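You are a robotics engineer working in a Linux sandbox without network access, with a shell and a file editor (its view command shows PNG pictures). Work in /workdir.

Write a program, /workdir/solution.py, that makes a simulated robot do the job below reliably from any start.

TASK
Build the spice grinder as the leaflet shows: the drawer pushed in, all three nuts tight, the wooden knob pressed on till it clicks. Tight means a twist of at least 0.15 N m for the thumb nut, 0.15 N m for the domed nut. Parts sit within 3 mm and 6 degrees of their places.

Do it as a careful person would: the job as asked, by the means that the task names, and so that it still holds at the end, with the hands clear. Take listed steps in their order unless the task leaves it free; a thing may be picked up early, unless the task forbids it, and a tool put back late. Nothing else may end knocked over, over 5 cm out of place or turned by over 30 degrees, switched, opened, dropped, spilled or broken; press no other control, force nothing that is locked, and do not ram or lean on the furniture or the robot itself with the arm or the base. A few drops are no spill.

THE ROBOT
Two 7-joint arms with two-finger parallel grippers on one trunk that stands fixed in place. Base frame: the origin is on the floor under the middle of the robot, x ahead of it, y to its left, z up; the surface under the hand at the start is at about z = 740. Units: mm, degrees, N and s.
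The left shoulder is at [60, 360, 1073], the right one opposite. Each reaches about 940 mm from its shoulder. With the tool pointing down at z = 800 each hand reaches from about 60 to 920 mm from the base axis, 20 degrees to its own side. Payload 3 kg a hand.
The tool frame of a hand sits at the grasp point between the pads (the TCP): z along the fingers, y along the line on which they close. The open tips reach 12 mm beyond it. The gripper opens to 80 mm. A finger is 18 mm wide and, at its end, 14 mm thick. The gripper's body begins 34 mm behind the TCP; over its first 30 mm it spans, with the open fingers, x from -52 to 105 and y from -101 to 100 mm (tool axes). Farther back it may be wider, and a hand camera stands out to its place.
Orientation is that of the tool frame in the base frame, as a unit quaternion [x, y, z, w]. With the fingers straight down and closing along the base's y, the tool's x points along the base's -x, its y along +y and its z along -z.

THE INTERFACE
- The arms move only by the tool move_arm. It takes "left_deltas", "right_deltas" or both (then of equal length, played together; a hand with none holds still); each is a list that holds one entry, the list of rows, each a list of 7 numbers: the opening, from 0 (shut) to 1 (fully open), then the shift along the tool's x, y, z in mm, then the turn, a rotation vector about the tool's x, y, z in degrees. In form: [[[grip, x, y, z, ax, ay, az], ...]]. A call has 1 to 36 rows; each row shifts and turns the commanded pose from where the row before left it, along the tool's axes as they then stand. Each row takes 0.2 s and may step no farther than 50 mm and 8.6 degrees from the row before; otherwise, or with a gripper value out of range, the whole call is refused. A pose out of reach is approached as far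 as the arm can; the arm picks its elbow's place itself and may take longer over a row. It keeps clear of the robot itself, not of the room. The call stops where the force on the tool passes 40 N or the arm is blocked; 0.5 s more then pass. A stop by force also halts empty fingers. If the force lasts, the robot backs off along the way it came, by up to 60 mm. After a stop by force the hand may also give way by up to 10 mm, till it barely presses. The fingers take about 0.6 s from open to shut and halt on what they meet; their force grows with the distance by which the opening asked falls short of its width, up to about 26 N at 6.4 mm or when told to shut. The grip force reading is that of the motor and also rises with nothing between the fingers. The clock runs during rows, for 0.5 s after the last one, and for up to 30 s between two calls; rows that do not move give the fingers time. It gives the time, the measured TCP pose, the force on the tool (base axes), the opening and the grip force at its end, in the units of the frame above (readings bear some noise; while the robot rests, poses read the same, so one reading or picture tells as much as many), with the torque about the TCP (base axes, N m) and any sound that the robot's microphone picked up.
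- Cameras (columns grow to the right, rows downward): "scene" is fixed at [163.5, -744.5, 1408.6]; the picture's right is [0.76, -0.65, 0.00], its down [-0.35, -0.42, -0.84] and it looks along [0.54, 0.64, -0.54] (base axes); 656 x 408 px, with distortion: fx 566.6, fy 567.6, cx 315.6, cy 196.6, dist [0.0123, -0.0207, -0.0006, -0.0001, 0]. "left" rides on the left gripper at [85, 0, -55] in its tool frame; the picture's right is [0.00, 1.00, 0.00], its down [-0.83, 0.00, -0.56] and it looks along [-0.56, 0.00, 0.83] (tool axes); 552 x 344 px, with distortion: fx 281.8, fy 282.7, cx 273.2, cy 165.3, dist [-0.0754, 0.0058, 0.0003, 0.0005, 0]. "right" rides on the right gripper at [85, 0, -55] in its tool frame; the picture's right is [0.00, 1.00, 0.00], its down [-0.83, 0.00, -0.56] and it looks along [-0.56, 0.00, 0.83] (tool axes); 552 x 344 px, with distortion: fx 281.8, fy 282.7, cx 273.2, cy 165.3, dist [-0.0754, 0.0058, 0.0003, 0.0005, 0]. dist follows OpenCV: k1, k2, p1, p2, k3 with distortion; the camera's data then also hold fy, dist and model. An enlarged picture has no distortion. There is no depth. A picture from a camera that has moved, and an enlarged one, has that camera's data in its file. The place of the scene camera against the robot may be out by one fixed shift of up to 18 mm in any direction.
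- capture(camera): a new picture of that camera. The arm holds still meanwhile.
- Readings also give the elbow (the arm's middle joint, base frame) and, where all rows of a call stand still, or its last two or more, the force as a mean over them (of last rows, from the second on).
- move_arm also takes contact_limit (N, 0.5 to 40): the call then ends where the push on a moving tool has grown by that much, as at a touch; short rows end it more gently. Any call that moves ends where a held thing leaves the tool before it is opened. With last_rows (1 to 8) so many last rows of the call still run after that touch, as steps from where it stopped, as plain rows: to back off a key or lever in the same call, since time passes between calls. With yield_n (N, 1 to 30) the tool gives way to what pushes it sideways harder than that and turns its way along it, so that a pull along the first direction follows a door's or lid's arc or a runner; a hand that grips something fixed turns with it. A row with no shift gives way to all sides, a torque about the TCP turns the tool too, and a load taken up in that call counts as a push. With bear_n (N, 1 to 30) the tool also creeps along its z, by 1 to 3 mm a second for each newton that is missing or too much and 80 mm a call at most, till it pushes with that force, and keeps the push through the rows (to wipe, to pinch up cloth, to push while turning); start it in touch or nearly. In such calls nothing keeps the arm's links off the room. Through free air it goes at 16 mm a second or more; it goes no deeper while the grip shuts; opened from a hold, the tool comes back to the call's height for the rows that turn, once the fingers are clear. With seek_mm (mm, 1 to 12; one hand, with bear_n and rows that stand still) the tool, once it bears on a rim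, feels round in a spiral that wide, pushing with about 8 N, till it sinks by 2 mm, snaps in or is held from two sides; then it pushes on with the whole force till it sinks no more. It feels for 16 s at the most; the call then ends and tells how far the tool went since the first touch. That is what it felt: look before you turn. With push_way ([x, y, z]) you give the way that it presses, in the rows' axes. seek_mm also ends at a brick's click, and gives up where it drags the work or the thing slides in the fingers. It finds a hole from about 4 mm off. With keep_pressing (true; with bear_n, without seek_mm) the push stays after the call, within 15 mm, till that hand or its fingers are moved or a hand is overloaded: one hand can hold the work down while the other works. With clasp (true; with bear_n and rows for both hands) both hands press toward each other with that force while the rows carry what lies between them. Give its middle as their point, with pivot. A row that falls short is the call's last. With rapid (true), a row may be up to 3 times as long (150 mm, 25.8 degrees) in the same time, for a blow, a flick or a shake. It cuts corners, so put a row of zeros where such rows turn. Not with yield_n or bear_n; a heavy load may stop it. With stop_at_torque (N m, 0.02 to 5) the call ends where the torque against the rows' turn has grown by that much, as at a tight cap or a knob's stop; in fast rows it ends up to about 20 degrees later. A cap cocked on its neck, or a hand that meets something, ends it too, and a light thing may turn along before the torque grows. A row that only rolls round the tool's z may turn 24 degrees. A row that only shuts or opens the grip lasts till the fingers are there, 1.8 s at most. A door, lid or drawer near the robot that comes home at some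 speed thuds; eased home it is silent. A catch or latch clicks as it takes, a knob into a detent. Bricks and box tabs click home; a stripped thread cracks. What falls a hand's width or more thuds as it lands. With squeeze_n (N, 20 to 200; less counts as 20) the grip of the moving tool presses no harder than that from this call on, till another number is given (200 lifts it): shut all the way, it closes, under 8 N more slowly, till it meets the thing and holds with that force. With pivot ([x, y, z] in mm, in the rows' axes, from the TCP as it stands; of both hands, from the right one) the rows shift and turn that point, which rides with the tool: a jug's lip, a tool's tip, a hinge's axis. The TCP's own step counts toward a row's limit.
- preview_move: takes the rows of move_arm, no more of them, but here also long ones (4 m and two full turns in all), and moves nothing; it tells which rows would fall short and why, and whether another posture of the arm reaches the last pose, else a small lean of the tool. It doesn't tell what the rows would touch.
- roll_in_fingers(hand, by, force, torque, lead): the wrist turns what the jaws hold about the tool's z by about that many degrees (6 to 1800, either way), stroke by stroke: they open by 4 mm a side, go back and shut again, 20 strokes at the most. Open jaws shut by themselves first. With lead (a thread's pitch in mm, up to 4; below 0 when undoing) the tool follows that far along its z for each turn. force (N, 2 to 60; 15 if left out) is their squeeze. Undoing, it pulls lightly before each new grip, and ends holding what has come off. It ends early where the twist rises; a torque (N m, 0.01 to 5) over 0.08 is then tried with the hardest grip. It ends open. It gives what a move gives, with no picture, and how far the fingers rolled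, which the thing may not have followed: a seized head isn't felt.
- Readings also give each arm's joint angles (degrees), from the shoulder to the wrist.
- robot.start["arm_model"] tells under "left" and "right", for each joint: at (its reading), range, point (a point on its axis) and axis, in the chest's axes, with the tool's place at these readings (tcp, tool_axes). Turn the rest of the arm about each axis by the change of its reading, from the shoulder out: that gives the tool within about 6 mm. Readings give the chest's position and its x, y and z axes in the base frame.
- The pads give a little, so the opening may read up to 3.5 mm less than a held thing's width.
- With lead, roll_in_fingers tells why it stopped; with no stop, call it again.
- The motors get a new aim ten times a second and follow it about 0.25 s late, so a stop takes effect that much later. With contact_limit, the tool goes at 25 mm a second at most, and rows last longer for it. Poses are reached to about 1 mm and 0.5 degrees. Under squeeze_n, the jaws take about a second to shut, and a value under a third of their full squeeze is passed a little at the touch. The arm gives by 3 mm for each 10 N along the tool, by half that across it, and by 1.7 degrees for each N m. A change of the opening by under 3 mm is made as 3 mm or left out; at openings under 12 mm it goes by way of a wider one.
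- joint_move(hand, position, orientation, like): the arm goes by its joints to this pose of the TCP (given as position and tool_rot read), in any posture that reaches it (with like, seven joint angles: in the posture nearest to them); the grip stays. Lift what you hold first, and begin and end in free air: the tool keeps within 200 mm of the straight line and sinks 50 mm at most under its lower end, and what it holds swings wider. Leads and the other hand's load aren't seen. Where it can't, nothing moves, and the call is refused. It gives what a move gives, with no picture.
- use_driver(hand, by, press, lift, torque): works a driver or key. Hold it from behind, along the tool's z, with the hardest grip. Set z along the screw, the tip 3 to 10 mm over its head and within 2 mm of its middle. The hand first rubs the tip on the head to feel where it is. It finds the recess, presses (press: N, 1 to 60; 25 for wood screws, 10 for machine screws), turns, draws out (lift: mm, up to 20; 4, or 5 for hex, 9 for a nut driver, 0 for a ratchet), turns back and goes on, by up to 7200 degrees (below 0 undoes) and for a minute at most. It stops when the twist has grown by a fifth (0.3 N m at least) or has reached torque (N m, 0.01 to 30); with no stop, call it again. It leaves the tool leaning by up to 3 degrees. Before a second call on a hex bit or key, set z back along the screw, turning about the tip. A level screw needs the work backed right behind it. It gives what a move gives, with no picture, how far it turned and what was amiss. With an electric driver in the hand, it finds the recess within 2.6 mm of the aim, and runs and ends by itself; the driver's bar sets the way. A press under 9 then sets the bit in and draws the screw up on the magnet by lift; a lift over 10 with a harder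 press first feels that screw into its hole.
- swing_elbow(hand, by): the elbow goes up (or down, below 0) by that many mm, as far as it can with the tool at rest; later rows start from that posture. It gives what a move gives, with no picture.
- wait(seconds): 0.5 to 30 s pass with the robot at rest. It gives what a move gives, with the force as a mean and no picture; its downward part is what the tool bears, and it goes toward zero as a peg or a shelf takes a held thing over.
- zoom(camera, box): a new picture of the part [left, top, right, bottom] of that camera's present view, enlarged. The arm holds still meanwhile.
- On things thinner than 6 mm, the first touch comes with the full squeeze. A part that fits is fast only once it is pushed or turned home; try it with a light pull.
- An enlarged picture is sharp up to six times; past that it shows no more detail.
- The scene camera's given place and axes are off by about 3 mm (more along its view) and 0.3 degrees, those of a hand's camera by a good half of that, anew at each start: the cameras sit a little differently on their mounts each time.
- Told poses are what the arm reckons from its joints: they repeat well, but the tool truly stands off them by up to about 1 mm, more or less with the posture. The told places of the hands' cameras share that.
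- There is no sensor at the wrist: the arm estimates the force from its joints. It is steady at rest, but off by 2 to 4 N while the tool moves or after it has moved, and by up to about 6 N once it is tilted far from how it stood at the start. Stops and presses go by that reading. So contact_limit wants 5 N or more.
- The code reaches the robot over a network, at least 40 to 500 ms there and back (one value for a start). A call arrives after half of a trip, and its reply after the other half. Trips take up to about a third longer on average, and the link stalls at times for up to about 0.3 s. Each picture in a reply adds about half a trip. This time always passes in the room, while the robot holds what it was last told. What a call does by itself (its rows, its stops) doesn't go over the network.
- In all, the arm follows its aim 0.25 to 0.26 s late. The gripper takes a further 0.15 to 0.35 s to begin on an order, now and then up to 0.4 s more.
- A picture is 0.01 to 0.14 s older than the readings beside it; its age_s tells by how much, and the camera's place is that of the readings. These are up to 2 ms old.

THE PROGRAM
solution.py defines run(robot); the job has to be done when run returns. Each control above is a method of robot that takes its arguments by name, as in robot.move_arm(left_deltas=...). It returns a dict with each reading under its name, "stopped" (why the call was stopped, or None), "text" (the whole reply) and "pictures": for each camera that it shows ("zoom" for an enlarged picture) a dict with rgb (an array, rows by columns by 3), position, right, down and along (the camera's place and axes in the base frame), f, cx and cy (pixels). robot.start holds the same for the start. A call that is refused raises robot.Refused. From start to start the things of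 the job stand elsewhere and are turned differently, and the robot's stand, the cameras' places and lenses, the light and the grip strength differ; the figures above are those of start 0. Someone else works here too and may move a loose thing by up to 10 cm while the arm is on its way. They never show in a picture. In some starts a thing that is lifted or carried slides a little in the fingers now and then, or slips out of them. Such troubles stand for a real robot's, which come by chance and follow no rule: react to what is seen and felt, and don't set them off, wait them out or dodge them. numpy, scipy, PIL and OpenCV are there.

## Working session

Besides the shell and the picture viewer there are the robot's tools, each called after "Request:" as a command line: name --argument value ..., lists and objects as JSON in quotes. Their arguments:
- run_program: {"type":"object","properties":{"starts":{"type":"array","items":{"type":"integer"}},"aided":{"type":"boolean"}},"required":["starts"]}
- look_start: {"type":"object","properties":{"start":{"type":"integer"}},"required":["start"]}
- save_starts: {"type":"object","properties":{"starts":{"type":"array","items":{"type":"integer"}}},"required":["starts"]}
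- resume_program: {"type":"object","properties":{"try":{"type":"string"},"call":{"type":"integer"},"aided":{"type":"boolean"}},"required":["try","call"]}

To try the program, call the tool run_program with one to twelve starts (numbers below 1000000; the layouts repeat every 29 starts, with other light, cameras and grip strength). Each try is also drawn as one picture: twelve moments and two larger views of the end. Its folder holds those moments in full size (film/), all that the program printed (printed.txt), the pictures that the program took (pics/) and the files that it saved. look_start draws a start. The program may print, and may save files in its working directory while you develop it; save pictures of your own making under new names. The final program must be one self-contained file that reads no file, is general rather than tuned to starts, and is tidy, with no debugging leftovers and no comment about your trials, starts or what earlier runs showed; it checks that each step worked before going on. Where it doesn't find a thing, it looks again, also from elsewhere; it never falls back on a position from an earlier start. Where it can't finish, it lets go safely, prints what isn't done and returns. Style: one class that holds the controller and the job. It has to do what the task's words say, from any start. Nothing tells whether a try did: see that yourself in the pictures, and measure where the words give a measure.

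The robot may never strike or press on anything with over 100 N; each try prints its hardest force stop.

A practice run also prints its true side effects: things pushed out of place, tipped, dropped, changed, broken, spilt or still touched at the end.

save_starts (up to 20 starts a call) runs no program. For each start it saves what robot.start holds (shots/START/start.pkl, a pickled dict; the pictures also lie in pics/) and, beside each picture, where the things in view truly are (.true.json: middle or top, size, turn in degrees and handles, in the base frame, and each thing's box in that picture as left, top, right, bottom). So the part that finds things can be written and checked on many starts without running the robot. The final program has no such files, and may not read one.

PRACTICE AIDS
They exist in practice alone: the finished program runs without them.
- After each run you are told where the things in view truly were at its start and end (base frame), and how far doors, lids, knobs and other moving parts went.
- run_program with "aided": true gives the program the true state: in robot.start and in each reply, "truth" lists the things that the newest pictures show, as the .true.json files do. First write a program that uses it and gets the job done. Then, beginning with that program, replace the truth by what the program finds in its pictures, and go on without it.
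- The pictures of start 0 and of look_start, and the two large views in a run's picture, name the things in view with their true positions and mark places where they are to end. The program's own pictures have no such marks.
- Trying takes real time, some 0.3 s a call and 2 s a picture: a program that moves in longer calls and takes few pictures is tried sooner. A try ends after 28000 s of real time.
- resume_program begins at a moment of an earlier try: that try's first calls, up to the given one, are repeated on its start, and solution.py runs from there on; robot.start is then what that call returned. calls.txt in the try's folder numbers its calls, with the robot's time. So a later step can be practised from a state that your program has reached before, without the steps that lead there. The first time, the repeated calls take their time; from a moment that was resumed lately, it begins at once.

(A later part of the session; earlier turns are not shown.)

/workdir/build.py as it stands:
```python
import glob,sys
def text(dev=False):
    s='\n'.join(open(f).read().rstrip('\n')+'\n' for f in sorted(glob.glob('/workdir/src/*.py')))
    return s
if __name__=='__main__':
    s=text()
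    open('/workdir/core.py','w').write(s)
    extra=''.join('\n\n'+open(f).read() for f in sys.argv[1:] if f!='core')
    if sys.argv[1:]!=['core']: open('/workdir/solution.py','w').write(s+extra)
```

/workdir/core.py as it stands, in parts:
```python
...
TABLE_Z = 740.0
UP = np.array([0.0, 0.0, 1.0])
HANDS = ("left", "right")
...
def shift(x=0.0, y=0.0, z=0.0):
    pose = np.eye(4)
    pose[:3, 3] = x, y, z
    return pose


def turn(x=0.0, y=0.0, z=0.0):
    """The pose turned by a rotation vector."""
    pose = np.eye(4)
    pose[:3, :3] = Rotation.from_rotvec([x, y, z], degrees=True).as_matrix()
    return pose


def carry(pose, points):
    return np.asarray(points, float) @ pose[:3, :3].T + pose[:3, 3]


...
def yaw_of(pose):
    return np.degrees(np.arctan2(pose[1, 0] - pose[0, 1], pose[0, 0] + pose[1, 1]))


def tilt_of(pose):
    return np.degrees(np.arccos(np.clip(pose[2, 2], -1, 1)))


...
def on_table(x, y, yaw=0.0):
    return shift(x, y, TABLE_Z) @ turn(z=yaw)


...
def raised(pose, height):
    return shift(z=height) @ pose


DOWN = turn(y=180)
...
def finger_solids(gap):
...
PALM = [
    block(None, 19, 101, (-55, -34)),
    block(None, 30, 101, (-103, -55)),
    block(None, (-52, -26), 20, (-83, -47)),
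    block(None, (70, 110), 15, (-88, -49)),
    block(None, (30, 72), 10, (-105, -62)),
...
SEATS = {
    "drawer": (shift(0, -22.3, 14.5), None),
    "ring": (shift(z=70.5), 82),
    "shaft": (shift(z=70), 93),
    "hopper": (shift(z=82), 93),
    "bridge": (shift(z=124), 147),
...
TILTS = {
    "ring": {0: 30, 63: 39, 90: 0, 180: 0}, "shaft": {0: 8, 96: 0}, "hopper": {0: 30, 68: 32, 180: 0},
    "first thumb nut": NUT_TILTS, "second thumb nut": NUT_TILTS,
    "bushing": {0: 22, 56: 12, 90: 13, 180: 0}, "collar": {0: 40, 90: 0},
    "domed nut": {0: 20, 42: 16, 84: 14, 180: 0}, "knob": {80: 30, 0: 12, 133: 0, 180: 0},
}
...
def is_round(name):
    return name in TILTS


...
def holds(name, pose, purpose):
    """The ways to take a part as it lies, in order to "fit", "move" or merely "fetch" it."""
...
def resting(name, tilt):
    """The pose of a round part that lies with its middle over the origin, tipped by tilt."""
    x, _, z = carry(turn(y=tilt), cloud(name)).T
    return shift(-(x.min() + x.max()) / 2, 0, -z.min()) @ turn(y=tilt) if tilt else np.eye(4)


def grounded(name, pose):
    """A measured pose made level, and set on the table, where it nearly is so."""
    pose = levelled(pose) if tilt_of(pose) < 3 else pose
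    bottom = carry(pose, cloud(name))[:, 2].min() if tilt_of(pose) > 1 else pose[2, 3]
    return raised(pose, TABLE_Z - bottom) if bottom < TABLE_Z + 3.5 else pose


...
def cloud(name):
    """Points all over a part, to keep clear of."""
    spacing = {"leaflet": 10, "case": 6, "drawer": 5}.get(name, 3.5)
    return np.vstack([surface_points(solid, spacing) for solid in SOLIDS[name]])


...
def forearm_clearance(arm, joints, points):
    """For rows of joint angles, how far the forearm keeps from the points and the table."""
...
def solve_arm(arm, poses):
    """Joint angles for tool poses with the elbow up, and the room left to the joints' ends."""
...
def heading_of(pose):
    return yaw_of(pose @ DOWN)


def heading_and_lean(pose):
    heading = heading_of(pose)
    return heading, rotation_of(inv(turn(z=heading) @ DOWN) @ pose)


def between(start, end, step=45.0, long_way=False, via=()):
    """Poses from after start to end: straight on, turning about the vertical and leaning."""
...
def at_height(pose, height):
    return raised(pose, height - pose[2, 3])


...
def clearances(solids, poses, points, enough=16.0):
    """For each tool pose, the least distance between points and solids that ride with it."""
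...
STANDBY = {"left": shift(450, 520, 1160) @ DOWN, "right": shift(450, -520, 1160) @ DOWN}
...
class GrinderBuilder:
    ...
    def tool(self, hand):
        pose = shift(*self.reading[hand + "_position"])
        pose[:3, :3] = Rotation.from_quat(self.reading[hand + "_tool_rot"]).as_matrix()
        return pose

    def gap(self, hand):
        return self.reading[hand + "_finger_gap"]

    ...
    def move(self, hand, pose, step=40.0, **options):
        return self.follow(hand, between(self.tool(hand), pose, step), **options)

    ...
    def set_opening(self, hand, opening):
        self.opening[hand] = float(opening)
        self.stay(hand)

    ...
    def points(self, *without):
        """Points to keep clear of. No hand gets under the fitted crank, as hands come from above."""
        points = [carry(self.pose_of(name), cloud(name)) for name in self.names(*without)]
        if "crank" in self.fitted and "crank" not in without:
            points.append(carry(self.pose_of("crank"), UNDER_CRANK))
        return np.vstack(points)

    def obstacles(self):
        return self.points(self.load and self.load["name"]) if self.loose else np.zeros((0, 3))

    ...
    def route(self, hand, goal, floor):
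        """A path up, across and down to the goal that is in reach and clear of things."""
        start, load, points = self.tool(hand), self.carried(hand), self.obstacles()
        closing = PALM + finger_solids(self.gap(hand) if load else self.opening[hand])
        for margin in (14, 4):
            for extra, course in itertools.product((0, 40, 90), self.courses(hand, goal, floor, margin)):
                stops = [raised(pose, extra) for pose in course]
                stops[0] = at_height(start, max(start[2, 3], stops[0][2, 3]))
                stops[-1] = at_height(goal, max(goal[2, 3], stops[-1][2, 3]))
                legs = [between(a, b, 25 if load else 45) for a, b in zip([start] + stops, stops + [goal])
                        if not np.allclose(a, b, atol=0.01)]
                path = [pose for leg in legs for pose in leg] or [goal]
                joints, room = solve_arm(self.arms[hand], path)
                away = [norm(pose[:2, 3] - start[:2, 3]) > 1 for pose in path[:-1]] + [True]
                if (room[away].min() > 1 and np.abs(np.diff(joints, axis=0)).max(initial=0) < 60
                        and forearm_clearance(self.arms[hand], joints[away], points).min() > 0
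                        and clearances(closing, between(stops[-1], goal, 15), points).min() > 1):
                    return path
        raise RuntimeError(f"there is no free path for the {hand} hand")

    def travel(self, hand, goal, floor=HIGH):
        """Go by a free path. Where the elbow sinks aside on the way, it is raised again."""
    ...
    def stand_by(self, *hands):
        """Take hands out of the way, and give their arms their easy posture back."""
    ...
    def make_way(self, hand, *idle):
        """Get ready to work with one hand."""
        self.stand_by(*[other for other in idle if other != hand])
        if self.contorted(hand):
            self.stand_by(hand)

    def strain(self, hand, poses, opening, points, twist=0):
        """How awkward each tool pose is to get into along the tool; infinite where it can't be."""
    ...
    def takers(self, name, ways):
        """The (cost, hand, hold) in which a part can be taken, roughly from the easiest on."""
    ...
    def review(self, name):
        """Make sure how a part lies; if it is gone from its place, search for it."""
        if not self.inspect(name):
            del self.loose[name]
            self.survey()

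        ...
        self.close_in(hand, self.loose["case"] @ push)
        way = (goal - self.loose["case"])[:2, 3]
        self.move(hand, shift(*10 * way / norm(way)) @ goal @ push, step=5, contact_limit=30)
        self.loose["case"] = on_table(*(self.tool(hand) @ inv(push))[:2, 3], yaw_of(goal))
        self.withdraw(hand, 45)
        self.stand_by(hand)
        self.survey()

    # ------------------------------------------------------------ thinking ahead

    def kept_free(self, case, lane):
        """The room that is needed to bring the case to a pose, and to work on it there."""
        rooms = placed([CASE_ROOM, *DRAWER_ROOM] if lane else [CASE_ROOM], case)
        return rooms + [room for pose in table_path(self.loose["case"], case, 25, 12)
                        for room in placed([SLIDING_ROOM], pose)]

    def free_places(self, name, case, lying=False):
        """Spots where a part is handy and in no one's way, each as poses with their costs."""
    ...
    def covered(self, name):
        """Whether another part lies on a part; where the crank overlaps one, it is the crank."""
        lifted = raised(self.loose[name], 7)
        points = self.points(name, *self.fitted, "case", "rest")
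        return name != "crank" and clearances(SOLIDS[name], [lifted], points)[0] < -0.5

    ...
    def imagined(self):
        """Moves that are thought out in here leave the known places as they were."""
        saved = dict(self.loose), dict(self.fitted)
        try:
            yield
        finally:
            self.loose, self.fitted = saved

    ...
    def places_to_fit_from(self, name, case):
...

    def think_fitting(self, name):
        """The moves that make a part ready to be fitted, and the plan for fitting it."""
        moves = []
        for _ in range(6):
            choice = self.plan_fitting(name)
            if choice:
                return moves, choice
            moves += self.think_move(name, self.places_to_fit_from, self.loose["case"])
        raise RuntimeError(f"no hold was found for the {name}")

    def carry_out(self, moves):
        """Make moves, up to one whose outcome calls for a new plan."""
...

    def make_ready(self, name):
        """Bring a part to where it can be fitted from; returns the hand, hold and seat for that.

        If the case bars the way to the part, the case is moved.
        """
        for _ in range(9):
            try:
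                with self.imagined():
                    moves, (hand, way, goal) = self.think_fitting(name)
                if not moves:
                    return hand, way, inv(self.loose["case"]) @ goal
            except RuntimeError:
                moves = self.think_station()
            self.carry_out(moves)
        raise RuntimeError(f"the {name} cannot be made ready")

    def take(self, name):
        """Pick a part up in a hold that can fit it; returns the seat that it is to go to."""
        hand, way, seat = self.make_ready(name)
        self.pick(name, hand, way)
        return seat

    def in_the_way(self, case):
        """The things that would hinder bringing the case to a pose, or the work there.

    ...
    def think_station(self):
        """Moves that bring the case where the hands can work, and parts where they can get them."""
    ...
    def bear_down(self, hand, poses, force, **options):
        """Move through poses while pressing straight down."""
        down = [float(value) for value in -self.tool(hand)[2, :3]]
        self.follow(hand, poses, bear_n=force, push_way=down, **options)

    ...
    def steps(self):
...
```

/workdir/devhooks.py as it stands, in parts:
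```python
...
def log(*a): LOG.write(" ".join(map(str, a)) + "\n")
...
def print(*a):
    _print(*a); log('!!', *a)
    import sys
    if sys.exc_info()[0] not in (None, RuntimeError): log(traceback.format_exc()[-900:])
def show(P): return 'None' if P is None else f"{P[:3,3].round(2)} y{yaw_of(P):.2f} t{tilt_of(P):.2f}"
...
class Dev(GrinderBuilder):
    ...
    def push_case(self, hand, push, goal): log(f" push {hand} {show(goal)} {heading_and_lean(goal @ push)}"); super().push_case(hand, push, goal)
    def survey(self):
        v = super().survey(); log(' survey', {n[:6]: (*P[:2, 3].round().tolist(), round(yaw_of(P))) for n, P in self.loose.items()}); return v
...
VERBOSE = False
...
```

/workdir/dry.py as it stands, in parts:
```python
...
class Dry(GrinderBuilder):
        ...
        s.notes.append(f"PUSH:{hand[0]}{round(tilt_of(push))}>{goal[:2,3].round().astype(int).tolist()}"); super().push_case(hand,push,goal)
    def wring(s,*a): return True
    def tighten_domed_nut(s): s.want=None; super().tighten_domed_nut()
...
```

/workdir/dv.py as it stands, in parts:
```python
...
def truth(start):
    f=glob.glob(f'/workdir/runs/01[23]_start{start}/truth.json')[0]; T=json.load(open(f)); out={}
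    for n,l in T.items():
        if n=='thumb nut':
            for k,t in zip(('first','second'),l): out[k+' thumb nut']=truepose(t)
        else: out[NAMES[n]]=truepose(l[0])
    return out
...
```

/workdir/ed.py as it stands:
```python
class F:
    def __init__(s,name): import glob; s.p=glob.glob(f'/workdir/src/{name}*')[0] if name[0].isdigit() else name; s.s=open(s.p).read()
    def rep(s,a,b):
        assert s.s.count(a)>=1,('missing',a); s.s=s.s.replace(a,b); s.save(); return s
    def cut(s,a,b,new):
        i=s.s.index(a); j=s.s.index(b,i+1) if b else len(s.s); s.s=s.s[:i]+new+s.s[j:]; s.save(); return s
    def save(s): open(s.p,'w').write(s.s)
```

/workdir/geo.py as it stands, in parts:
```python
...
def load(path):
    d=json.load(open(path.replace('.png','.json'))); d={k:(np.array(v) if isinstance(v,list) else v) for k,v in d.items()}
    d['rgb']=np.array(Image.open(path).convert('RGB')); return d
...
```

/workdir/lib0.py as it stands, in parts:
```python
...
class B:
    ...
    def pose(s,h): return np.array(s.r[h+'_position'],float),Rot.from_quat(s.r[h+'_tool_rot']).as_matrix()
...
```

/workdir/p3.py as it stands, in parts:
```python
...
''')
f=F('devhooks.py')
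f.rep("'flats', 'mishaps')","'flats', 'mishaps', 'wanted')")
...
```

```bash
cd /workdir && for d in runs/050* runs/060*; do echo -n "$d "; grep AUDIT $d/log.txt | tr ';' '\n' | grep "ring\|shaft\|domed\|knob" | tr '\n' ' ' | sed 's/\.0\b//g'; echo; done | cut -c6-170
```

```text
050_start30  ring [-1.2, 0.7, -0.5] t0  shaft [0, -0, 0.5] t2  domed [1.9, 0.5, -0.5] t2  knob [0.7, 1.3, -0.5] t2 
050_start33  ring [-1, 0, -0.5] t0  shaft [0, 0, 0.5] t2  domed [2, -0.1, -0.5] t2  knob [1, -1.1, -0.5] t2 
050_start43  ring [-0.7, -0.7, -0.5] t0  shaft [0.7, -0.7, 0.5] t2  domed [2.8, -0.1, -0.5] t2  knob [2.3, -1.2, -1.5] t2 
050_start46  ring [-1.4, -0.1, -0.5] t0  shaft [0, 0, 0.5] t2  domed [1.4, 0.1, -0.5] t2  knob [1.8, -0.7, -1.5] t2 
050_start47  ring [0, 0, -0.5] t0  shaft [0, 0, 0.5] t2  domed [2.2, -0.4, -0.5] t2  knob [1.2, -0.7, -0.5] t2 
050_start48  ring [-1.4, -0.2, -0.5] t0  shaft [0, 0, 0.5] t3  domed [2.2, -0.3, -0.5] t3  knob [1.9, -2.6, -1.5] t3 
050_start58  ring [-0.3, -1, -0.5] t0  shaft [0.7, -1.2, 0.5] t2  domed [1.9, -0.6, -0.5] t2  knob [1.1, 0.7, -1.5] t2 
050_start60  ring [-1, 0, -0.5] t0  shaft [1, -0, 0.5] t3  domed [3, -0.1, -0.5] t3  knob [2, -0.2, -2.5] t3 
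050_start61  ring [-0.9, -0.5, -0.5] t0  shaft [0.5, -0.9, 0.5] t2  domed [2.7, -0.7, -0.5] t2  knob [1.6, 0.7, -1.5] t2 
050_start63  ring [-1.4, -0.3, -0.5] t0  shaft [0, 0, 0.5] t3  domed [3.1, -0.8, -0.5] t3  knob [2.3, -0.8, -2.5] t3 
050_start64  ring [-0.8, -0.5, -0.5] t0  shaft [0.5, -0.8, 0.5] t3  domed [2.8, -0.6, -0.5] t3  knob [2.5, -1.4, -1.5] t3 
050_start65  ring [-1, 0, -0.5] t0  shaft [1, -0, 0.5] t2  domed [2, -0.1, -0.5] t2  knob [2.1, 1.8, -1.5] t2 
060_start59  ring [-1.9, -0.6, -0.5] t0  shaft [0, 0, 0.5] t2  domed [2.2, -0.4, -0.5] t2  knob [1.5, -0.1, -1.5] t2 
060_start62  ring [-0, -0, -0.5] t0  shaft [1.1, 0.9, -0.5] t0  domed [1.1, 0.9, -0.5] t0  knob [0.2, -1.8, 1.5] t0 
060_start66  ring [1.1, -0.9, -0.5] t0  shaft [1.1, -0.9, -0.5] t0  domed [1.1, -0.9, -0.5] t0  knob [0.6, -3.2, 1.5] t0 
060_start67  ring [0, 0, -0.5] t0  shaft [0.7, -0.7, -0.5] t0  domed [0.7, -0.7, -0.5] t0  knob [-0.6, -0.7, 1.5] t0 
060_start68  ring [0.8, 0.6, -0.5] t0  shaft [0.8, 0.6, -0.5] t0  domed [1.4, -0.2, -0.5] t0  knob [0.4, 1, 1.5] t0 
060_start69  ring [0, -0, -0.5] t0  shaft [0, 1.4, -0.5] t1  domed [-0.6, 2.1, -0.5] t1  knob [-30.4, 97, -157.5] t135 
060_start70  ring [0.6, 0.8, -0.5] t0  shaft [0.6, 0.8, -0.5] t0  domed [284.9, 86, -160.5] t0  knob [32.8, 36.2, -162.5] t80 
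060_start71  ring [0, -0, -0.5] t0  shaft [0, -0, -0.5] t0  domed [0, -0, -0.5] t0  knob [-0.5, 2.2, 1.5] t0 
060_start72  ring [0, 0, -0.5] t0  shaft [0, 0, -0.5] t0  domed [0, 0, -0.5] t0  knob [-0.3, -2.3, 1.5] t0 
060_start73  ring [-0, 0, -0.5] t0  shaft [0.4, -1.4, -0.5] t0  domed [125.2, 60.9, -160.5] t0  knob [86.9, 230.7, -162.5] t80 
060_start74  ring [0, 0, -0.5] t0  shaft [1, -0.3, -0.5] t1  domed [1, -0.3, -0.5] t1  knob [0.6, 0.3, 0.5] t1 
060_start75  ring [0, 0, -0.5] t0  shaft [1.4, 0.4, 0.5] t2  domed [2.2, -0.1, -0.5] t2  knob [1, -0, -0.5] t2 
```

```bash
cd /workdir && cat > dry2.py <<'E'
from dry import *
import copy
def trial(st,seed):
    rng=np.random.default_rng(seed*100+st); b=Dry(st,truth(st)); tot=bad=0
    for label,step in b.steps():
        if label in SEATS:
            for kind in ('moved','dropped'):
                c=copy.copy(b); c.__dict__={k:(copy.deepcopy(v) if k!='robot' else v) for k,v in b.__dict__.items()}; c.notes=[]
                P=c.loose[label]; pts=c.points(label)
                for _ in range(200):
                    a=rng.uniform(0,360)
                    if kind=='moved': Q=shift(*carry(turn(z=a),(rng.uniform(60,100),0,0)))@P; Q=grounded(label,raised(Q,-10)) if label=='bridge' else Q
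                    else:
                        f=rng.uniform(0,1)**2; mid=c.loose['case'][:2,3]*(1-f)+P[:2,3]*f+rng.normal(0,50,2)
                        tl=rng.choice(list(TILTS[label])[:3]) if is_round(label) else 0
                        Q=on_table(*mid,a)@(resting(label,tl) if is_round(label) else np.eye(4))
                    own=carry(Q,cloud(label))
                    if 370<own[:,0].min() and own[:,0].max()<930 and np.abs(own[:,1]).max()<560 and cKDTree(pts[pts[:,2]<TABLE_Z+100,:2]).query(own[:,:2])[0].min()>5: break
                else: continue
                c.loose[label]=Q; t=time.time(); tot+=1
                try: c.make_ready(label); res='ok'
                except RuntimeError as e: res='FAIL '+str(e); bad+=1; pickle.dump((st,label,Q,dict(b.loose),dict(b.fitted)),open(f'/tmp/fail_{st}_{seed}_{label[:6].strip()}_{kind}.pkl','wb'))
                if res!='ok' or any('PUSH' in n or 'case' in n for n in c.notes):
                    print(' ',st,label,kind,Q[:2,3].round(),f"t{tilt_of(Q):.0f} case",b.loose['case'][:2,3].round(),round(yaw_of(b.loose['case'])),res,f'{time.time()-t:.0f}s',*[n for n in c.notes if 'PUSH' in n or 'case' in n],flush=True)
        step()
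    print(st,'bad',bad,'of',tot,flush=True)
for st in sys.argv[2:]: trial(int(st),int(sys.argv[1]))
E
python -c "import dv"; export OMP_NUM_THREADS=1; (timeout 560 python dry2.py 1 0 1 2 3 4 5 > d1.txt 2>&1 & timeout 560 python dry2.py 1 10 11 12 13 14 15 > d2.txt 2>&1; wait); cat d1.txt d2.txt
```

```text
  0 bridge moved [ 837. -227.] t0 case [680.  20.] -150 FAIL there is no room to work on the case 23s
  0 bridge dropped [770. -59.] t0 case [680.  20.] -150 ok 7s PUSH:r148>[650, 72]
Traceback (most recent call last):
  File "/workdir/dry2.py", line 27, in <module>
    for st in sys.argv[2:]: trial(int(st),int(sys.argv[1]))
                            ~~~~~^^^^^^^^^^^^^^^^^^^^^^^^^^
  File "/workdir/dry2.py", line 25, in trial
    step()
    ~~~~^^
  File "/workdir/core.py", line 2217, in fit_knob
    self.fit_part("knob")
    ~~~~~~~~~~~~~^^^^^^^^
  File "/workdir/core.py", line 1977, in fit_part
    self.lower(name, seat, PROUD.get(name, 0) + 3.5)
    ~~~~~~~~~~^^^^^^^^^^^^^^^^^^^^^^^^^^^^^^^^^^^^^^
  File "/workdir/core.py", line 1892, in lower
    raise RuntimeError("the knob has not met its pin")
RuntimeError: the knob has not met its pin
  10 bridge moved [ 789. -361.] t0 case [620.   0.] -45 FAIL there is no room to work on the case 24s
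Traceback (most recent call last):
  File "/workdir/dry2.py", line 27, in <module>
    for st in sys.argv[2:]: trial(int(st),int(sys.argv[1]))
                            ~~~~~^^^^^^^^^^^^^^^^^^^^^^^^^^
  File "/workdir/dry2.py", line 25, in trial
    step()
    ~~~~^^
  File "/workdir/core.py", line 2217, in fit_knob
    self.fit_part("knob")
    ~~~~~~~~~~~~~^^^^^^^^
  File "/workdir/core.py", line 1977, in fit_part
    self.lower(name, seat, PROUD.get(name, 0) + 3.5)
    ~~~~~~~~~~^^^^^^^^^^^^^^^^^^^^^^^^^^^^^^^^^^^^^^
  File "/workdir/core.py", line 1892, in lower
    raise RuntimeError("the knob has not met its pin")
RuntimeError: the knob has not met its pin
```

```bash
cd /workdir && python - <<'E'
from ed import F
F('dry.py').rep('''    def wring(s,*a)''','''    def move(s,hand,pose,**k):
        if s.load and s.load['name']=='knob' and k.get('contact_limit')==6 and pose[2,3]>900: super().move(hand,raised(pose,8),**k); return False
        return super().move(hand,pose,**k)
    def wring(s,*a)''')
E
cat > t2.py <<'E'
from dry import *
import glob
for f in sys.argv[1:]:
    st,name,Q,loose,fitted=pickle.load(open(f,'rb')); b=Dry(st,{}); b.loose,b.fitted=loose,fitted; b.loose[name]=Q
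    print(f,show(Q),{n[:6]:(*P[:2,3].round().tolist(),round(yaw_of(P))) for n,P in loose.items() if norm((P-Q)[:2,3])<260},'covered',b.covered(name))
    for purpose in ('fit','move','fetch'):
        ways=holds(name,Q,purpose); print(purpose,len(ways),[(l,len(o)) for l,o in b.takers(name,ways)] if ways else '')
    print('fit places',len(b.places_to_fit_from(name,loose['case'])),'free',len(b.free_places(name,loose['case'])))
E
python t2.py /tmp/fail_*
```

```text
/tmp/fail_0_1_bridge_moved.pkl [ 837.19 -226.6   740.  ] yaw -84.00 tilt 0.00 {'bridge': (837.0, -227.0, -84), 'bushin': (811.0, -134.0, -85), 'second': (693.0, -366.0, -23), 'rest': (730.0, -217.0, -84), 'leafle': (969.0, -317.0, -98)} covered False
fit 4 [(0.0, 0)]
move 290 [(0.0, 0), (4.0, 0), (8.0, 0), (12.0, 0), (16.0, 0), (20.0, 0), (24.0, 0)]
fetch 0 
fit places 30 free 26
/tmp/fail_10_1_bridge_moved.pkl [ 789.03 -360.64  740.  ] yaw -90.00 tilt 0.00 {'bridge': (789.0, -361.0, -90), 'bushin': (674.0, -219.0, -160), 'second': (676.0, -146.0, 56), 'domed ': (819.0, -242.0, 24), 'knob': (596.0, -291.0, -31), 'rest': (708.0, -300.0, -90), 'leafle': (968.0, -250.0, -95)} covered False
fit 4 [(0.0, 0)]
move 290 [(0.0, 0), (4.0, 0), (8.0, 0), (12.0, 0), (16.0, 0), (20.0, 0), (24.0, 0)]
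fetch 0 
fit places 30 free 25
```

```bash
cd /workdir && rm /tmp/fail_*; export OMP_NUM_THREADS=1; (timeout 570 python dry2.py 2 0 1 2 3 4 5 6 7 8 9 > d1.txt 2>&1 & timeout 570 python dry2.py 2 10 11 12 13 14 15 16 17 18 19 > d2.txt 2>&1; wait); cat d1.txt d2.txt | cut -c1-150
```

```text
  0 bridge moved [ 834. -274.] t0 case [680.  20.] -150 FAIL there is no room to work on the case 17s
0 bad 1 of 24
  1 ring dropped [519. -64.] t90 case [580.  20.] -105 FAIL there is no free path for the right hand 4s
  1 bridge moved [ 783. -128.] t0 case [580.  20.] -105 FAIL there is no room to work on the case 33s
  1 bushing moved [910.  50.] t0 case [580.  20.] -105 FAIL there is no room to work on the case 10s
1 bad 3 of 24
  2 bridge moved [ 808. -111.] t0 case [669.  47.] -88 FAIL there is no room to work on the case 2s
  2 knob dropped [774.   5.] t133 case [669.  47.] -88 FAIL there is no room to work on the case 5s
2 bad 2 of 24
  3 bridge moved [ 822. -369.] t0 case [700. -20.] -150 FAIL there is no room to work on the case 9s
3 bad 1 of 24
  4 bridge moved [ 766. -338.] t0 case [680.  60.] -90 FAIL there is no room to work on the case 8s
  4 bridge dropped [797. -23.] t0 case [680.  60.] -90 ok 4s PUSH:r132>[680, 120]
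  4 bushing dropped [584. 115.] t0 case [680.  60.] -90 FAIL there is no free path for the left hand 1s
4 bad 2 of 24
  5 bridge moved [ 798. -214.] t0 case [560. 100.] -60 FAIL there is no room to work on the case 28s
5 bad 1 of 24
  6 ring dropped [624. -22.] t90 case [560.  60.] -120 FAIL there is no free path for the right hand 4s
  6 hopper dropped [589. 303.] t180 case [560.  60.] -120 FAIL there is no free path for the left hand 3s
6 bad 2 of 24
  7 bridge moved [ 890. -154.] t0 case [680. 100.] 15 FAIL there is no room to work on the case 6s
  7 bridge dropped [ 892. -121.] t0 case [680. 100.] 15 FAIL there is no room to work on the case 6s
7 bad 2 of 24
  8 shaft dropped [560. 160.] t96 case [620.  60.] -45 FAIL there is no free path for the right hand 8s PUSH:r148>[662, 102]
  8 bridge moved [ 827. -205.] t0 case [620.  60.] -45 FAIL there is no room to work on the case 34s
  8 bridge dropped [688. -46.] t0 case [620.  60.] -45 FAIL there is no free path for the right hand 6s PUSH:r148>[662, 102]
  8 bushing dropped [661. -15.] t90 case [620.  60.] -45 ok 8s PUSH:r132>[578, 102]
  8 domed nut moved [908. -39.] t0 case [620.  60.] -45 FAIL there is no room to work on the case 7s
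8 bad 4 of 24
  9 bridge dropped [708. -41.] t0 case [620.  40.] -45 ok 11s PUSH:r148>[662, 82]
  9 first thumb nut dropped [700. -23.] t48 case [620.  40.] -45 ok 7s PUSH:r132>[578, 82]
9 bad 0 of 23
  10 bridge moved [ 805. -335.] t0 case [620.   0.] -45 FAIL there is no room to work on the case 29s
  10 bridge dropped [766. -62.] t0 case [620.   0.] -45 ok 4s PUSH:l148>[578, -42]
10 bad 1 of 24
  11 first thumb nut dropped [600. -77.] t0 case [620.  40.] -120 FAIL there is no free path for the right hand 1s
  11 bushing dropped [710.  15.] t56 case [620.  40.] -120 ok 20s PUSH:l132>[570, -47]
  11 domed nut dropped [597. -59.] t42 case [620.  40.] -120 ok 4s PUSH:r132>[650, 92]
11 bad 1 of 24
  12 bridge moved [ 795. -280.] t0 case [620.  40.] -135 FAIL there is no room to work on the case 32s
12 bad 1 of 24
  13 bushing dropped [ 540. -100.] t0 case [620. -40.] -165 FAIL there is no free path for the right hand 1s
13 bad 1 of 24
  14 bridge moved [ 846. -252.] t0 case [680.  20.] -120 FAIL there is no room to work on the case 10s
  14 bridge dropped [790. -32.] t0 case [680.  20.] -120 ok 6s PUSH:l132>[630, -67]
14 bad 1 of 24
  15 bridge moved [886. -33.] t0 case [700.  80.] -135 FAIL there is no room to work on the case 7s
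  15 bridge dropped [721. -25.] t0 case [700.  80.] -135 FAIL there is no room to work on the case 11s
  15 crank dropped [822.  70.] t0 case [700.  80.] -135 FAIL there is no room to work on the case 5s
15 bad 3 of 24
  16 bridge moved [ 864. -241.] t0 case [640.  80.] -150 FAIL there is no room to work on the case 18s
16 bad 1 of 24
  17 ring dropped [828.  59.] t0 case [700.  20.] -150 FAIL there is no room to work on the case 5s
  17 bridge moved [ 867. -126.] t0 case [700.  20.] -150 FAIL there is no room to work on the case 20s
  17 bridge dropped [845. -57.] t0 case [700.  20.] -150 FAIL there is no room to work on the case 21s
  17 crank dropped [813.  87.] t0 case [700.  20.] -150 ok 20s PUSH:r148>[610, 176]
17 bad 3 of 24
  18 hopper dropped [511. -68.] t0 case [580.  60.] -105 FAIL there is no room to work on the case 11s
18 bad 1 of 24
  19 ring moved [883.   1.] t0 case [640.  20.] -150 FAIL there is no room to work on the case 3s
```

```bash
cd /workdir && cat > t2.py <<'E'
from dry import *
import glob
for f in sys.argv[1:]:
    st,name,Q,loose,fitted=pickle.load(open(f,'rb')); b=Dry(st,{}); b.loose,b.fitted=loose,fitted; b.loose[name]=Q
    for h in HANDS: b.reading[h+'_position']=STANDBY[h][:3,3]; b.reading[h+'_tool_rot']=[0,1,0,0]
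    r=b.route
    def route(hand,goal,floor):
        try: return r(hand,goal,floor)
        except RuntimeError:
            pts=b.obstacles(); s=b.tool(hand); closing=PALM+finger_solids(b.gap(hand) if b.load else b.opening[hand])
            line=[at_height(goal,z) for z in np.arange(goal[2,3],1000,25)]; j,room=solve_arm(b.arms[hand],line)
            print('  ',hand,'load',bool(b.load),'from',s[:3,3].round(),'to',goal[:3,3].round(),np.round(heading_of(goal)),heading_and_lean(goal)[1].round(),'floor',floor,'room',room.round(),'fore',forearm_clearance(b.arms[hand],j,pts).round(),'clear',clearances(closing,line,pts).round())
            raise
    b.route=route
    try: b.make_ready(name); print(f,'ok',b.notes)
    except RuntimeError as e: print(f,e,b.notes)
E
python t2.py /tmp/fail_{1_2_ring,4_2_bush,6_2_ring,6_2_hopp,8_2_shaft,8_2_bridge_d,11_2_f,13_2_b}*
```

```text
   right load False from [ 420. -240.  975.] to [ 420. -240.  811.] -0.0 [  0. -20.   0.] floor 0 room [ 7.  9. 14.  8.  4.  4.  4.  5.] fore [173. 219. 232. 246. 267. 292. 317. 342.] clear [16. 16. 16. 16. 16. 16. 16. 16.]
/tmp/fail_1_2_ring_dropped.pkl there is no free path for the right hand ['ring:r[0, 20]>[449, -245]t90', 'ring:r>[451, -240]t63', 'ring:r[0, -20]']
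   left load False from [562. 121. 975.] to [562. 121. 802.] -14.0 [  0. -30.   0.] floor 0 room [14. 15. 14. 31. 35. 36. 33. 32.] fore [126. 154. 209. 221. 237. 255. 276. 300.] clear [16. 16. 16. 16. 16. 16. 16. 16.]
/tmp/fail_4_2_bushin_dropped.pkl there is no free path for the left hand ['bushing:l[0, -30]']
   right load False from [ 420. -240.  975.] to [ 420. -240.  811.] -0.0 [  0. -20.   0.] floor 0 room [ 8.  9. 14.  7.  4.  4.  4.  5.] fore [173. 219. 232. 246. 267. 292. 317. 342.] clear [16. 16. 16. 16. 16. 16. 16. 16.]
/tmp/fail_6_2_ring_dropped.pkl there is no free path for the right hand ['ring:r[0, 10]>[745, -51]t90', 'ring:r>[451, -240]t63', 'ring:r[0, -20]']
   left load False from [586. 320. 801.] to [490. 274. 975.] 58.0 [ 24. -43.  -0.] floor 975.0 room [4.] fore [307.] clear [16.]
/tmp/fail_6_2_hopper_dropped.pkl there is no free path for the left hand ['hopper:l>[542, 320]t84', 'hopper:l']
   right load False from [ 450. -520. 1160.] to [544. -16. 814.] 45.0 [  0. -32.   0.] floor 975.0 room [15. 17. 26. 29. 32. 34. 37. 38.] fore [130. 159. 205. 216. 234. 256. 280. 304.] clear [16. 16. 16. 16. 16. 16. 16. 16.]
/tmp/fail_8_2_shaft_dropped.pkl there is no free path for the right hand ['PUSH:r148>[662, 102]']
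   right load False from [ 450. -520. 1160.] to [544. -16. 814.] 45.0 [  0. -32.   0.] floor 975.0 room [15. 17. 26. 29. 32. 34. 37. 38.] fore [130. 159. 205. 216. 234. 256. 280. 304.] clear [16. 16. 16. 16. 16. 16. 16. 16.]
/tmp/fail_8_2_bridge_dropped.pkl there is no free path for the right hand ['PUSH:r148>[662, 102]']
   right load False from [ 450. -520. 1160.] to [586. -94. 975.] -130.0 [ 0. 30. -0.] floor 975.0 room [-1.] fore [302.] clear [16.]
/tmp/fail_11_2_first_dropped.pkl there is no free path for the right hand ['first nut:r[0, 30]']
   right load False from [ 519. -106.  975.] to [ 519. -106.  802.] 15.0 [  0. -30.   0.] floor 0 room [10. 13. 17. 17. 32. 31. 29. 27.] fore [133. 156. 180. 232. 244. 260. 279. 301.] clear [16. 16. 16. 16. 16. 16. 16. 16.]
/tmp/fail_13_2_bushin_dropped.pkl there is no free path for the right hand ['bushing:r[0, -30]']
```

```bash
cd /workdir && python - <<'E'
from ed import F
F('60').rep('''                if (room[away].min() > 1 and np.abs(np.diff(joints, axis=0)).max(initial=0) < 60
''','''                jumps = np.diff(joints if margin > 4 else joints[:, 4] + joints[:, 6], axis=0)
                if (room[away].min() > 1 and np.abs(jumps).max(initial=0) < 60
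''').rep('''        """A path up, across and down to the goal that is in reach and clear of things."""''','''        """A path up, across and down to the goal that is in reach and clear of things.

        Failing a roomy one, it may pass close by things, and through the wrist's stretched posture.
        """''')
F('t2.py').rep('''    try: b.make_ready(name); print(f,'ok',b.notes)
    except RuntimeError as e: print(f,e,b.notes)''','''    for k in range(5):
        try: b.make_ready(name); print(f,'ok',k,b.notes); break
        except RuntimeError as e:
            print(f,e,b.notes); b.mishaps+=[b.approach] if b.approach else []; b.approach=None; b.notes=[]
            if 'path' not in str(e): break
            b.load=None
            for h in HANDS: b.reading[h+'_position']=STANDBY[h][:3,3]; b.reading[h+'_tool_rot']=[0,1,0,0]''')
E
python t2.py /tmp/fail_{1_2_ring,4_2_bush,6_2_ring,6_2_hopp,8_2_shaft,8_2_bridge_d,11_2_f,13_2_b}* | cut -c1-200
```

```text
/tmp/fail_1_2_ring_dropped.pkl ok 0 ['ring:r[0, 20]>[449, -245]t90', 'ring:r>[451, -240]t63', 'ring:r[0, -20]>[440, -240]']
/tmp/fail_4_2_bushin_dropped.pkl ok 0 ['bushing:l[0, -30]>[500, 80]']
/tmp/fail_6_2_ring_dropped.pkl ok 0 ['ring:r[0, 10]>[745, -51]t90', 'ring:r>[451, -240]t63', 'ring:r[0, -20]>[440, -240]']
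   left load False from [586. 320. 801.] to [490. 274. 975.] 58.0 [ 24. -43.  -0.] floor 975.0 room [4.] fore [307.] clear [16.]
/tmp/fail_6_2_hopper_dropped.pkl there is no free path for the left hand ['hopper:l>[542, 320]t84', 'hopper:l']
/tmp/fail_6_2_hopper_dropped.pkl ok 1 ['hopper:l>[540, 320]']
/tmp/fail_8_2_shaft_dropped.pkl ok 0 ['PUSH:r148>[662, 102]', 'shaft:r[0, -20]>[440, 20]']
/tmp/fail_8_2_bridge_dropped.pkl ok 0 ['PUSH:r148>[662, 102]', 'bridge:r[0, 30]>[460, 0]@0']
   right load False from [ 450. -520. 1160.] to [586. -94. 975.] -130.0 [ 0. 30. -0.] floor 975.0 room [-1.] fore [302.] clear [16.]
/tmp/fail_11_2_first_dropped.pkl there is no free path for the right hand ['first nut:r[0, 30]']
/tmp/fail_11_2_first_dropped.pkl ok 1 ['first nut:l[0, 40]>[620, -160]']
/tmp/fail_13_2_bushin_dropped.pkl ok 0 ['bushing:r[0, -30]>[500, -240]']
```

```bash
cd /workdir && python - <<'E'
from ed import F
f=F('70')
f.rep('''    # ------------------------------------------------------------ thinking ahead
''','''    def drag(self, name, hand, touch, way):
        """Press on a part with shut fingers, and draw it over the table."""
        self.make_way(hand, *HANDS)
        self.opening[hand], self.wanted, self.approach = 0.0, name, (hand, touch)
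        self.travel(hand, raised(touch, 20))
        self.move(hand, raised(touch, -3), step=3, contact_limit=6)
        start = self.tool(hand)
        self.bear_down(hand, [start] * 3 + between(start, shift(*way) @ start, 5), 7)
        self.move(hand, raised(self.tool(hand), 40), step=10)
        self.set_opening(hand, 80)
        self.loose[name] = shift(*way) @ self.loose[name]
        self.review(name)

    # ------------------------------------------------------------ thinking ahead
''')
f.rep('''    def think_fitting(self, name):''','''    def think_drag(self, name):
        """The hand, its pose and the way for dragging a part to where it can be taken."""
        pose, points = self.loose[name], self.points(name)
        own, others = carry(pose, cloud(name)), cKDTree(points[points[:, 2] < TABLE_Z + 50, :2])
        top = shift(*own[np.argmin(norm(own - own.mean(axis=0) - 30 * UP, axis=1))])
        touches = [top @ turn(z=heading) @ DOWN @ turn(y=lean) @ shift(9 * np.sign(lean), 0, -12)
                   for heading in range(0, 360, 30) for lean in (-20, 20, 40, 55)]
        for length, angle in itertools.product(range(50, 201, 50), range(0, 360, 30)):
            way = carry(turn(z=angle), (length, 0, 0))
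            steps = np.linspace(0, way, length // 10 + 1)
            if others.query((own + steps[1:, None])[..., :2])[0].min() < 4 or (own + way)[:, 0].min() < 390:
                continue
            costs = np.array([sum(self.strain(hand, [shift(*step) @ touch for touch in touches], 0, points)
                                  for step in steps[::5]) for hand in HANDS])
            with self.imagined(), contextlib.suppress(RuntimeError):
                self.loose[name] = shift(*way) @ pose
                if costs.min() < np.inf and self.think_fitting(name):
                    hand, touch = np.unravel_index(costs.argmin(), costs.shape)
                    return HANDS[hand], touches[touch], way
        raise RuntimeError(f"the {name} is out of reach")

    def think_fitting(self, name):''')
f.cut('''    def make_ready(self, name):''','''    def take(self, name):''','''    def make_ready(self, name):
        """Bring a part to where it can be fitted from; returns the hand, hold and seat for that."""
        for _ in range(9):
            try:
                with self.imagined():
                    moves, (hand, way, goal) = self.think_fitting(name)
            except RuntimeError:
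                self.set_free(name)
                continue
            if not moves:
                return hand, way, inv(self.loose["case"]) @ goal
            self.carry_out(moves)
        raise RuntimeError(f"the {name} cannot be made ready")

    def set_free(self, name):
        """Where no hand can get round a part, move the case away from it, or else drag the part."""
        try:
            moves = self.think_station()
        except RuntimeError:
            self.drag(name, *self.think_drag(name))
        else:
            self.carry_out(moves)

''')
F('devhooks.py').rep('''    def survey(self):''','''    def drag(self, name, hand, touch, way): log(f" drag {name} {hand} {touch[:3,3]} {heading_and_lean(touch)} {way}"); super().drag(name, hand, touch, way)
    def survey(self):''')
F('dry.py').rep('''    def wring(s,*a)''','''    def drag(s,name,hand,touch,way):
        s.notes.append(f"DRAG:{hand[0]}{round(180-tilt_of(touch))}>{way[:2].round().astype(int).tolist()}"); super().drag(name,hand,touch,way)
    def wring(s,*a)''')
E
cat > e1.py <<'E'
def run(robot):
    global VERBOSE; VERBOSE=True
    b=Dev(robot); b.survey()
    for name in ('collar','crank','ring','domed nut'):
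        with contextlib.suppress(RuntimeError):
            log('before',show(b.loose[name])); b.drag(name,*b.think_drag(name)); log('after',show(b.loose[name]))
    b.stand_by(*HANDS)
E
python build.py devhooks.py e1.py; python -c "import dv"; export OMP_NUM_THREADS=1; ls /tmp/fail_* | grep -v "1_2_ring\|4_2_bush\|6_2_ring\|6_2_hopp\|8_2_shaft\|8_2_bridge_d\|11_2_f\|13_2_b" > fl.txt; (timeout 550 python t2.py $(sed -n '1~2p' fl.txt) > d1.txt 2>&1 & timeout 550 python t2.py $(sed -n '2~2p' fl.txt) > d2.txt 2>&1; wait); cat d1.txt d2.txt | cut -c11-150
```

```text
0_2_bridge_moved.pkl ok 0 ['DRAG:r20>[-25, 43]']
12_2_bridge_moved.pkl ok 0 ['DRAG:r20>[0, -100]', 'bridge:r[0, 30]>[720, -440]@-135']
15_2_bridge_dropped.pkl the bridge is out of reach []
15_2_crank_dropped.pkl the crank is out of reach []
17_2_bridge_dropped.pkl the bridge is out of reach []
17_2_ring_dropped.pkl the ring is out of reach []
19_2_ring_moved.pkl the ring is out of reach []
1_2_bushin_moved.pkl the bushing is out of reach []
2_2_knob_dropped.pkl the knob is out of reach []
4_2_bridge_moved.pkl ok 0 ['DRAG:r20>[0, -200]', 'bridge:r[0, 30]>[440, -400]@0']
7_2_bridge_dropped.pkl ok 0 ['DRAG:r40>[-25, -43]', 'bridge:r[0, 40]>[460, -120]@0']
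8_2_bridge_moved.pkl the bridge is out of reach []
10_2_bridge_moved.pkl ok 0 ['DRAG:r20>[-25, -43]']
14_2_bridge_moved.pkl ok 0 ['DRAG:r20>[-25, -43]']
15_2_bridge_moved.pkl the bridge is out of reach []
16_2_bridge_moved.pkl the bridge is out of reach []
17_2_bridge_moved.pkl ok 0 ['DRAG:r40>[-50, -87]']
18_2_hopper_dropped.pkl the hopper is out of reach []
1_2_bridge_moved.pkl the bridge is out of reach []
2_2_bridge_moved.pkl the bridge is out of reach []
3_2_bridge_moved.pkl ok 0 ['DRAG:r20>[-25, 43]', 'bridge:r[0, -10]>[540, 160]@180']
5_2_bridge_moved.pkl ok 0 ['DRAG:r20>[0, -200]']
7_2_bridge_moved.pkl ok 0 ['DRAG:r40>[-25, -43]', 'bridge:r[0, 30]>[460, -120]@0']
8_2_domed_moved.pkl the domed nut is out of reach []
```

Request:
run_program --starts '[32]' --aided true

```text
start 32: the program ran to its end; ended at 213 s after 82 calls; force stops 0; side effects: none; picture: runs/065_start32/film.png
truly, at the start (base frame, mm): spice grinder case middle [743.0, -95.0, 813.0], turned -15.0 degrees; grinder drawer middle [527.0, 96.0, 762.0], turned 97.0 degrees; grinding ring middle [817.0, 58.0, 751.0], turned -45.0 degrees; cone shaft middle [768.0, 184.0, 791.0], turned -70.0 degrees; copper hopper middle [491.0, 254.0, 761.0], turned -151.0 degrees; iron bridge middle [746.0, -309.0, 754.0], turned -94.0 degrees; white bushing middle [523.0, -98.0, 747.0], turned 58.0 degrees; notched collar middle [506.0, -355.0, 744.0], turned -166.0 degrees; red crank middle [481.0, -3.0, 752.0], turned -170.0 degrees; thumb nut middle [564.0, -229.0, 747.0], turned 87.0 degrees; thumb nut middle [569.0, -46.0, 747.0], turned -72.0 degrees; domed nut middle [691.0, -219.0, 749.0], turned 96.0 degrees; wooden knob middle [584.0, -295.0, 754.0], turned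 -51.0 degrees; grinder parts rest middle [718.0, -307.0, 745.0], turned -94.0 degrees
truly, at the end (base frame, mm): spice grinder case middle [743.0, -95.0, 813.0], turned -15.0 degrees; grinder drawer middle [527.0, 96.0, 762.0], turned 97.0 degrees; grinding ring middle [831.0, 61.0, 751.0], turned -44.0 degrees; cone shaft middle [768.0, 184.0, 791.0], turned -70.0 degrees; copper hopper middle [491.0, 254.0, 761.0], turned -151.0 degrees; iron bridge middle [746.0, -309.0, 754.0], turned -94.0 degrees; white bushing middle [523.0, -98.0, 747.0], turned 58.0 degrees; notched collar middle [554.0, -355.0, 744.0], turned -166.0 degrees; red crank middle [529.0, -2.0, 752.0], turned -170.0 degrees; thumb nut middle [564.0, -229.0, 747.0], turned 87.0 degrees; thumb nut middle [569.0, -46.0, 747.0], turned -72.0 degrees; domed nut middle [738.0, -219.0, 749.0], turned 96.0 degrees; wooden knob middle [584.0, -295.0, 754.0], turned -51.0 degrees
```

```bash
cd /workdir && grep "drag\|before\|after\|bear_n\|limit\|!!" runs/065_start32/log.txt | sed "s/ARM real.*el/el/" | cut -c1-170
```

```text
before [ 505.11 -357.03  740.  ] y0.00 t0.00
 drag collar right [ 494.29 -357.03  763.35] (np.float64(0.0), array([ 0., 20.,  0.])) [50.  0.  0.]
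   #20 52s r {'contact_limit': 6} p[494.6, -356.7, 763.6] F[-0.7, -1.4, -1.4] gap 0.0 stopped in row 9 (right hand): the force on the tool changed by as much as was asked
   #21 55s r {'bear_n': 7} p[544.4, -357.1, 763.6] F[-4.6, -1.8, 8.2] gap 0.0   el [-0.0, 4.0, 0.0]
after [ 553.95 -355.06  740.  ] y0.36 t0.00
before [523.49   4.17 740.  ] y-170.08 t0.00
 drag crank right [483.43  -1.01 762.32] (np.float64(59.99999999999999), array([  0., -20.,   0.])) [50.  0.  0.]
   #33 89s r {'contact_limit': 6} p[484.3, -1.1, 763.7] F[-1.6, -0.8, 0.7] gap 0.0 stopped in row 8 (right hand): the force on the tool changed by as much as was asked; t
   #34 93s r {'bear_n': 7} p[533.1, -0.3, 763.5] F[-3.6, -0.4, 5.7] gap 0.0   el [15.0, -23.0, -3.0]
after [571.83   6.56 740.  ] y-169.82 t0.00
before [816.25  57.87 740.  ] y-0.00 t0.00
 drag ring left [833.54  58.58 776.48] (np.float64(119.99999999999999), array([-0., 40.,  0.])) [43.3 25.   0. ]
   #52 132s l {'contact_limit': 6} p[833.4, 58.8, 777.2] F[1.6, 4.8, -0.1] gap 0.0 stopped in row 9 (left hand): the force on the tool changed by as much as was asked; th
   #53 136s l {'bear_n': 7} p[876.3, 82.9, 765.8] F[-1.6, 2.7, 8.4] gap 0.0   el [-2.0, -6.0, -3.0]
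after [831.01  62.11 740.  ] y0.08 t0.00
before [ 690.47 -219.38  740.  ] y-0.00 t0.00
 drag domed nut right [ 690.65 -215.61  773.15] (np.float64(59.99999999999999), array([  0., -20.,   0.])) [50.  0.  0.]
   #70 181s r {'contact_limit': 6} p[690.1, -215.2, 773.7] F[-1.4, -0.3, 1.7] gap 0.0 stopped in row 8 (right hand): the force on the tool changed by as much as was asked
   #71 185s r {'bear_n': 7} p[739.7, -215.4, 773.7] F[-2.8, -1.5, 7.3] gap 0.0   el [-3.0, 17.0, 0.0]
after [ 736.59 -218.91  740.  ] y-0.06 t0.00
```

```bash
cd /workdir && rm -rf src_v6 && cp -r src src_v6 && python build.py devhooks.py
```

```text
(no output)
```

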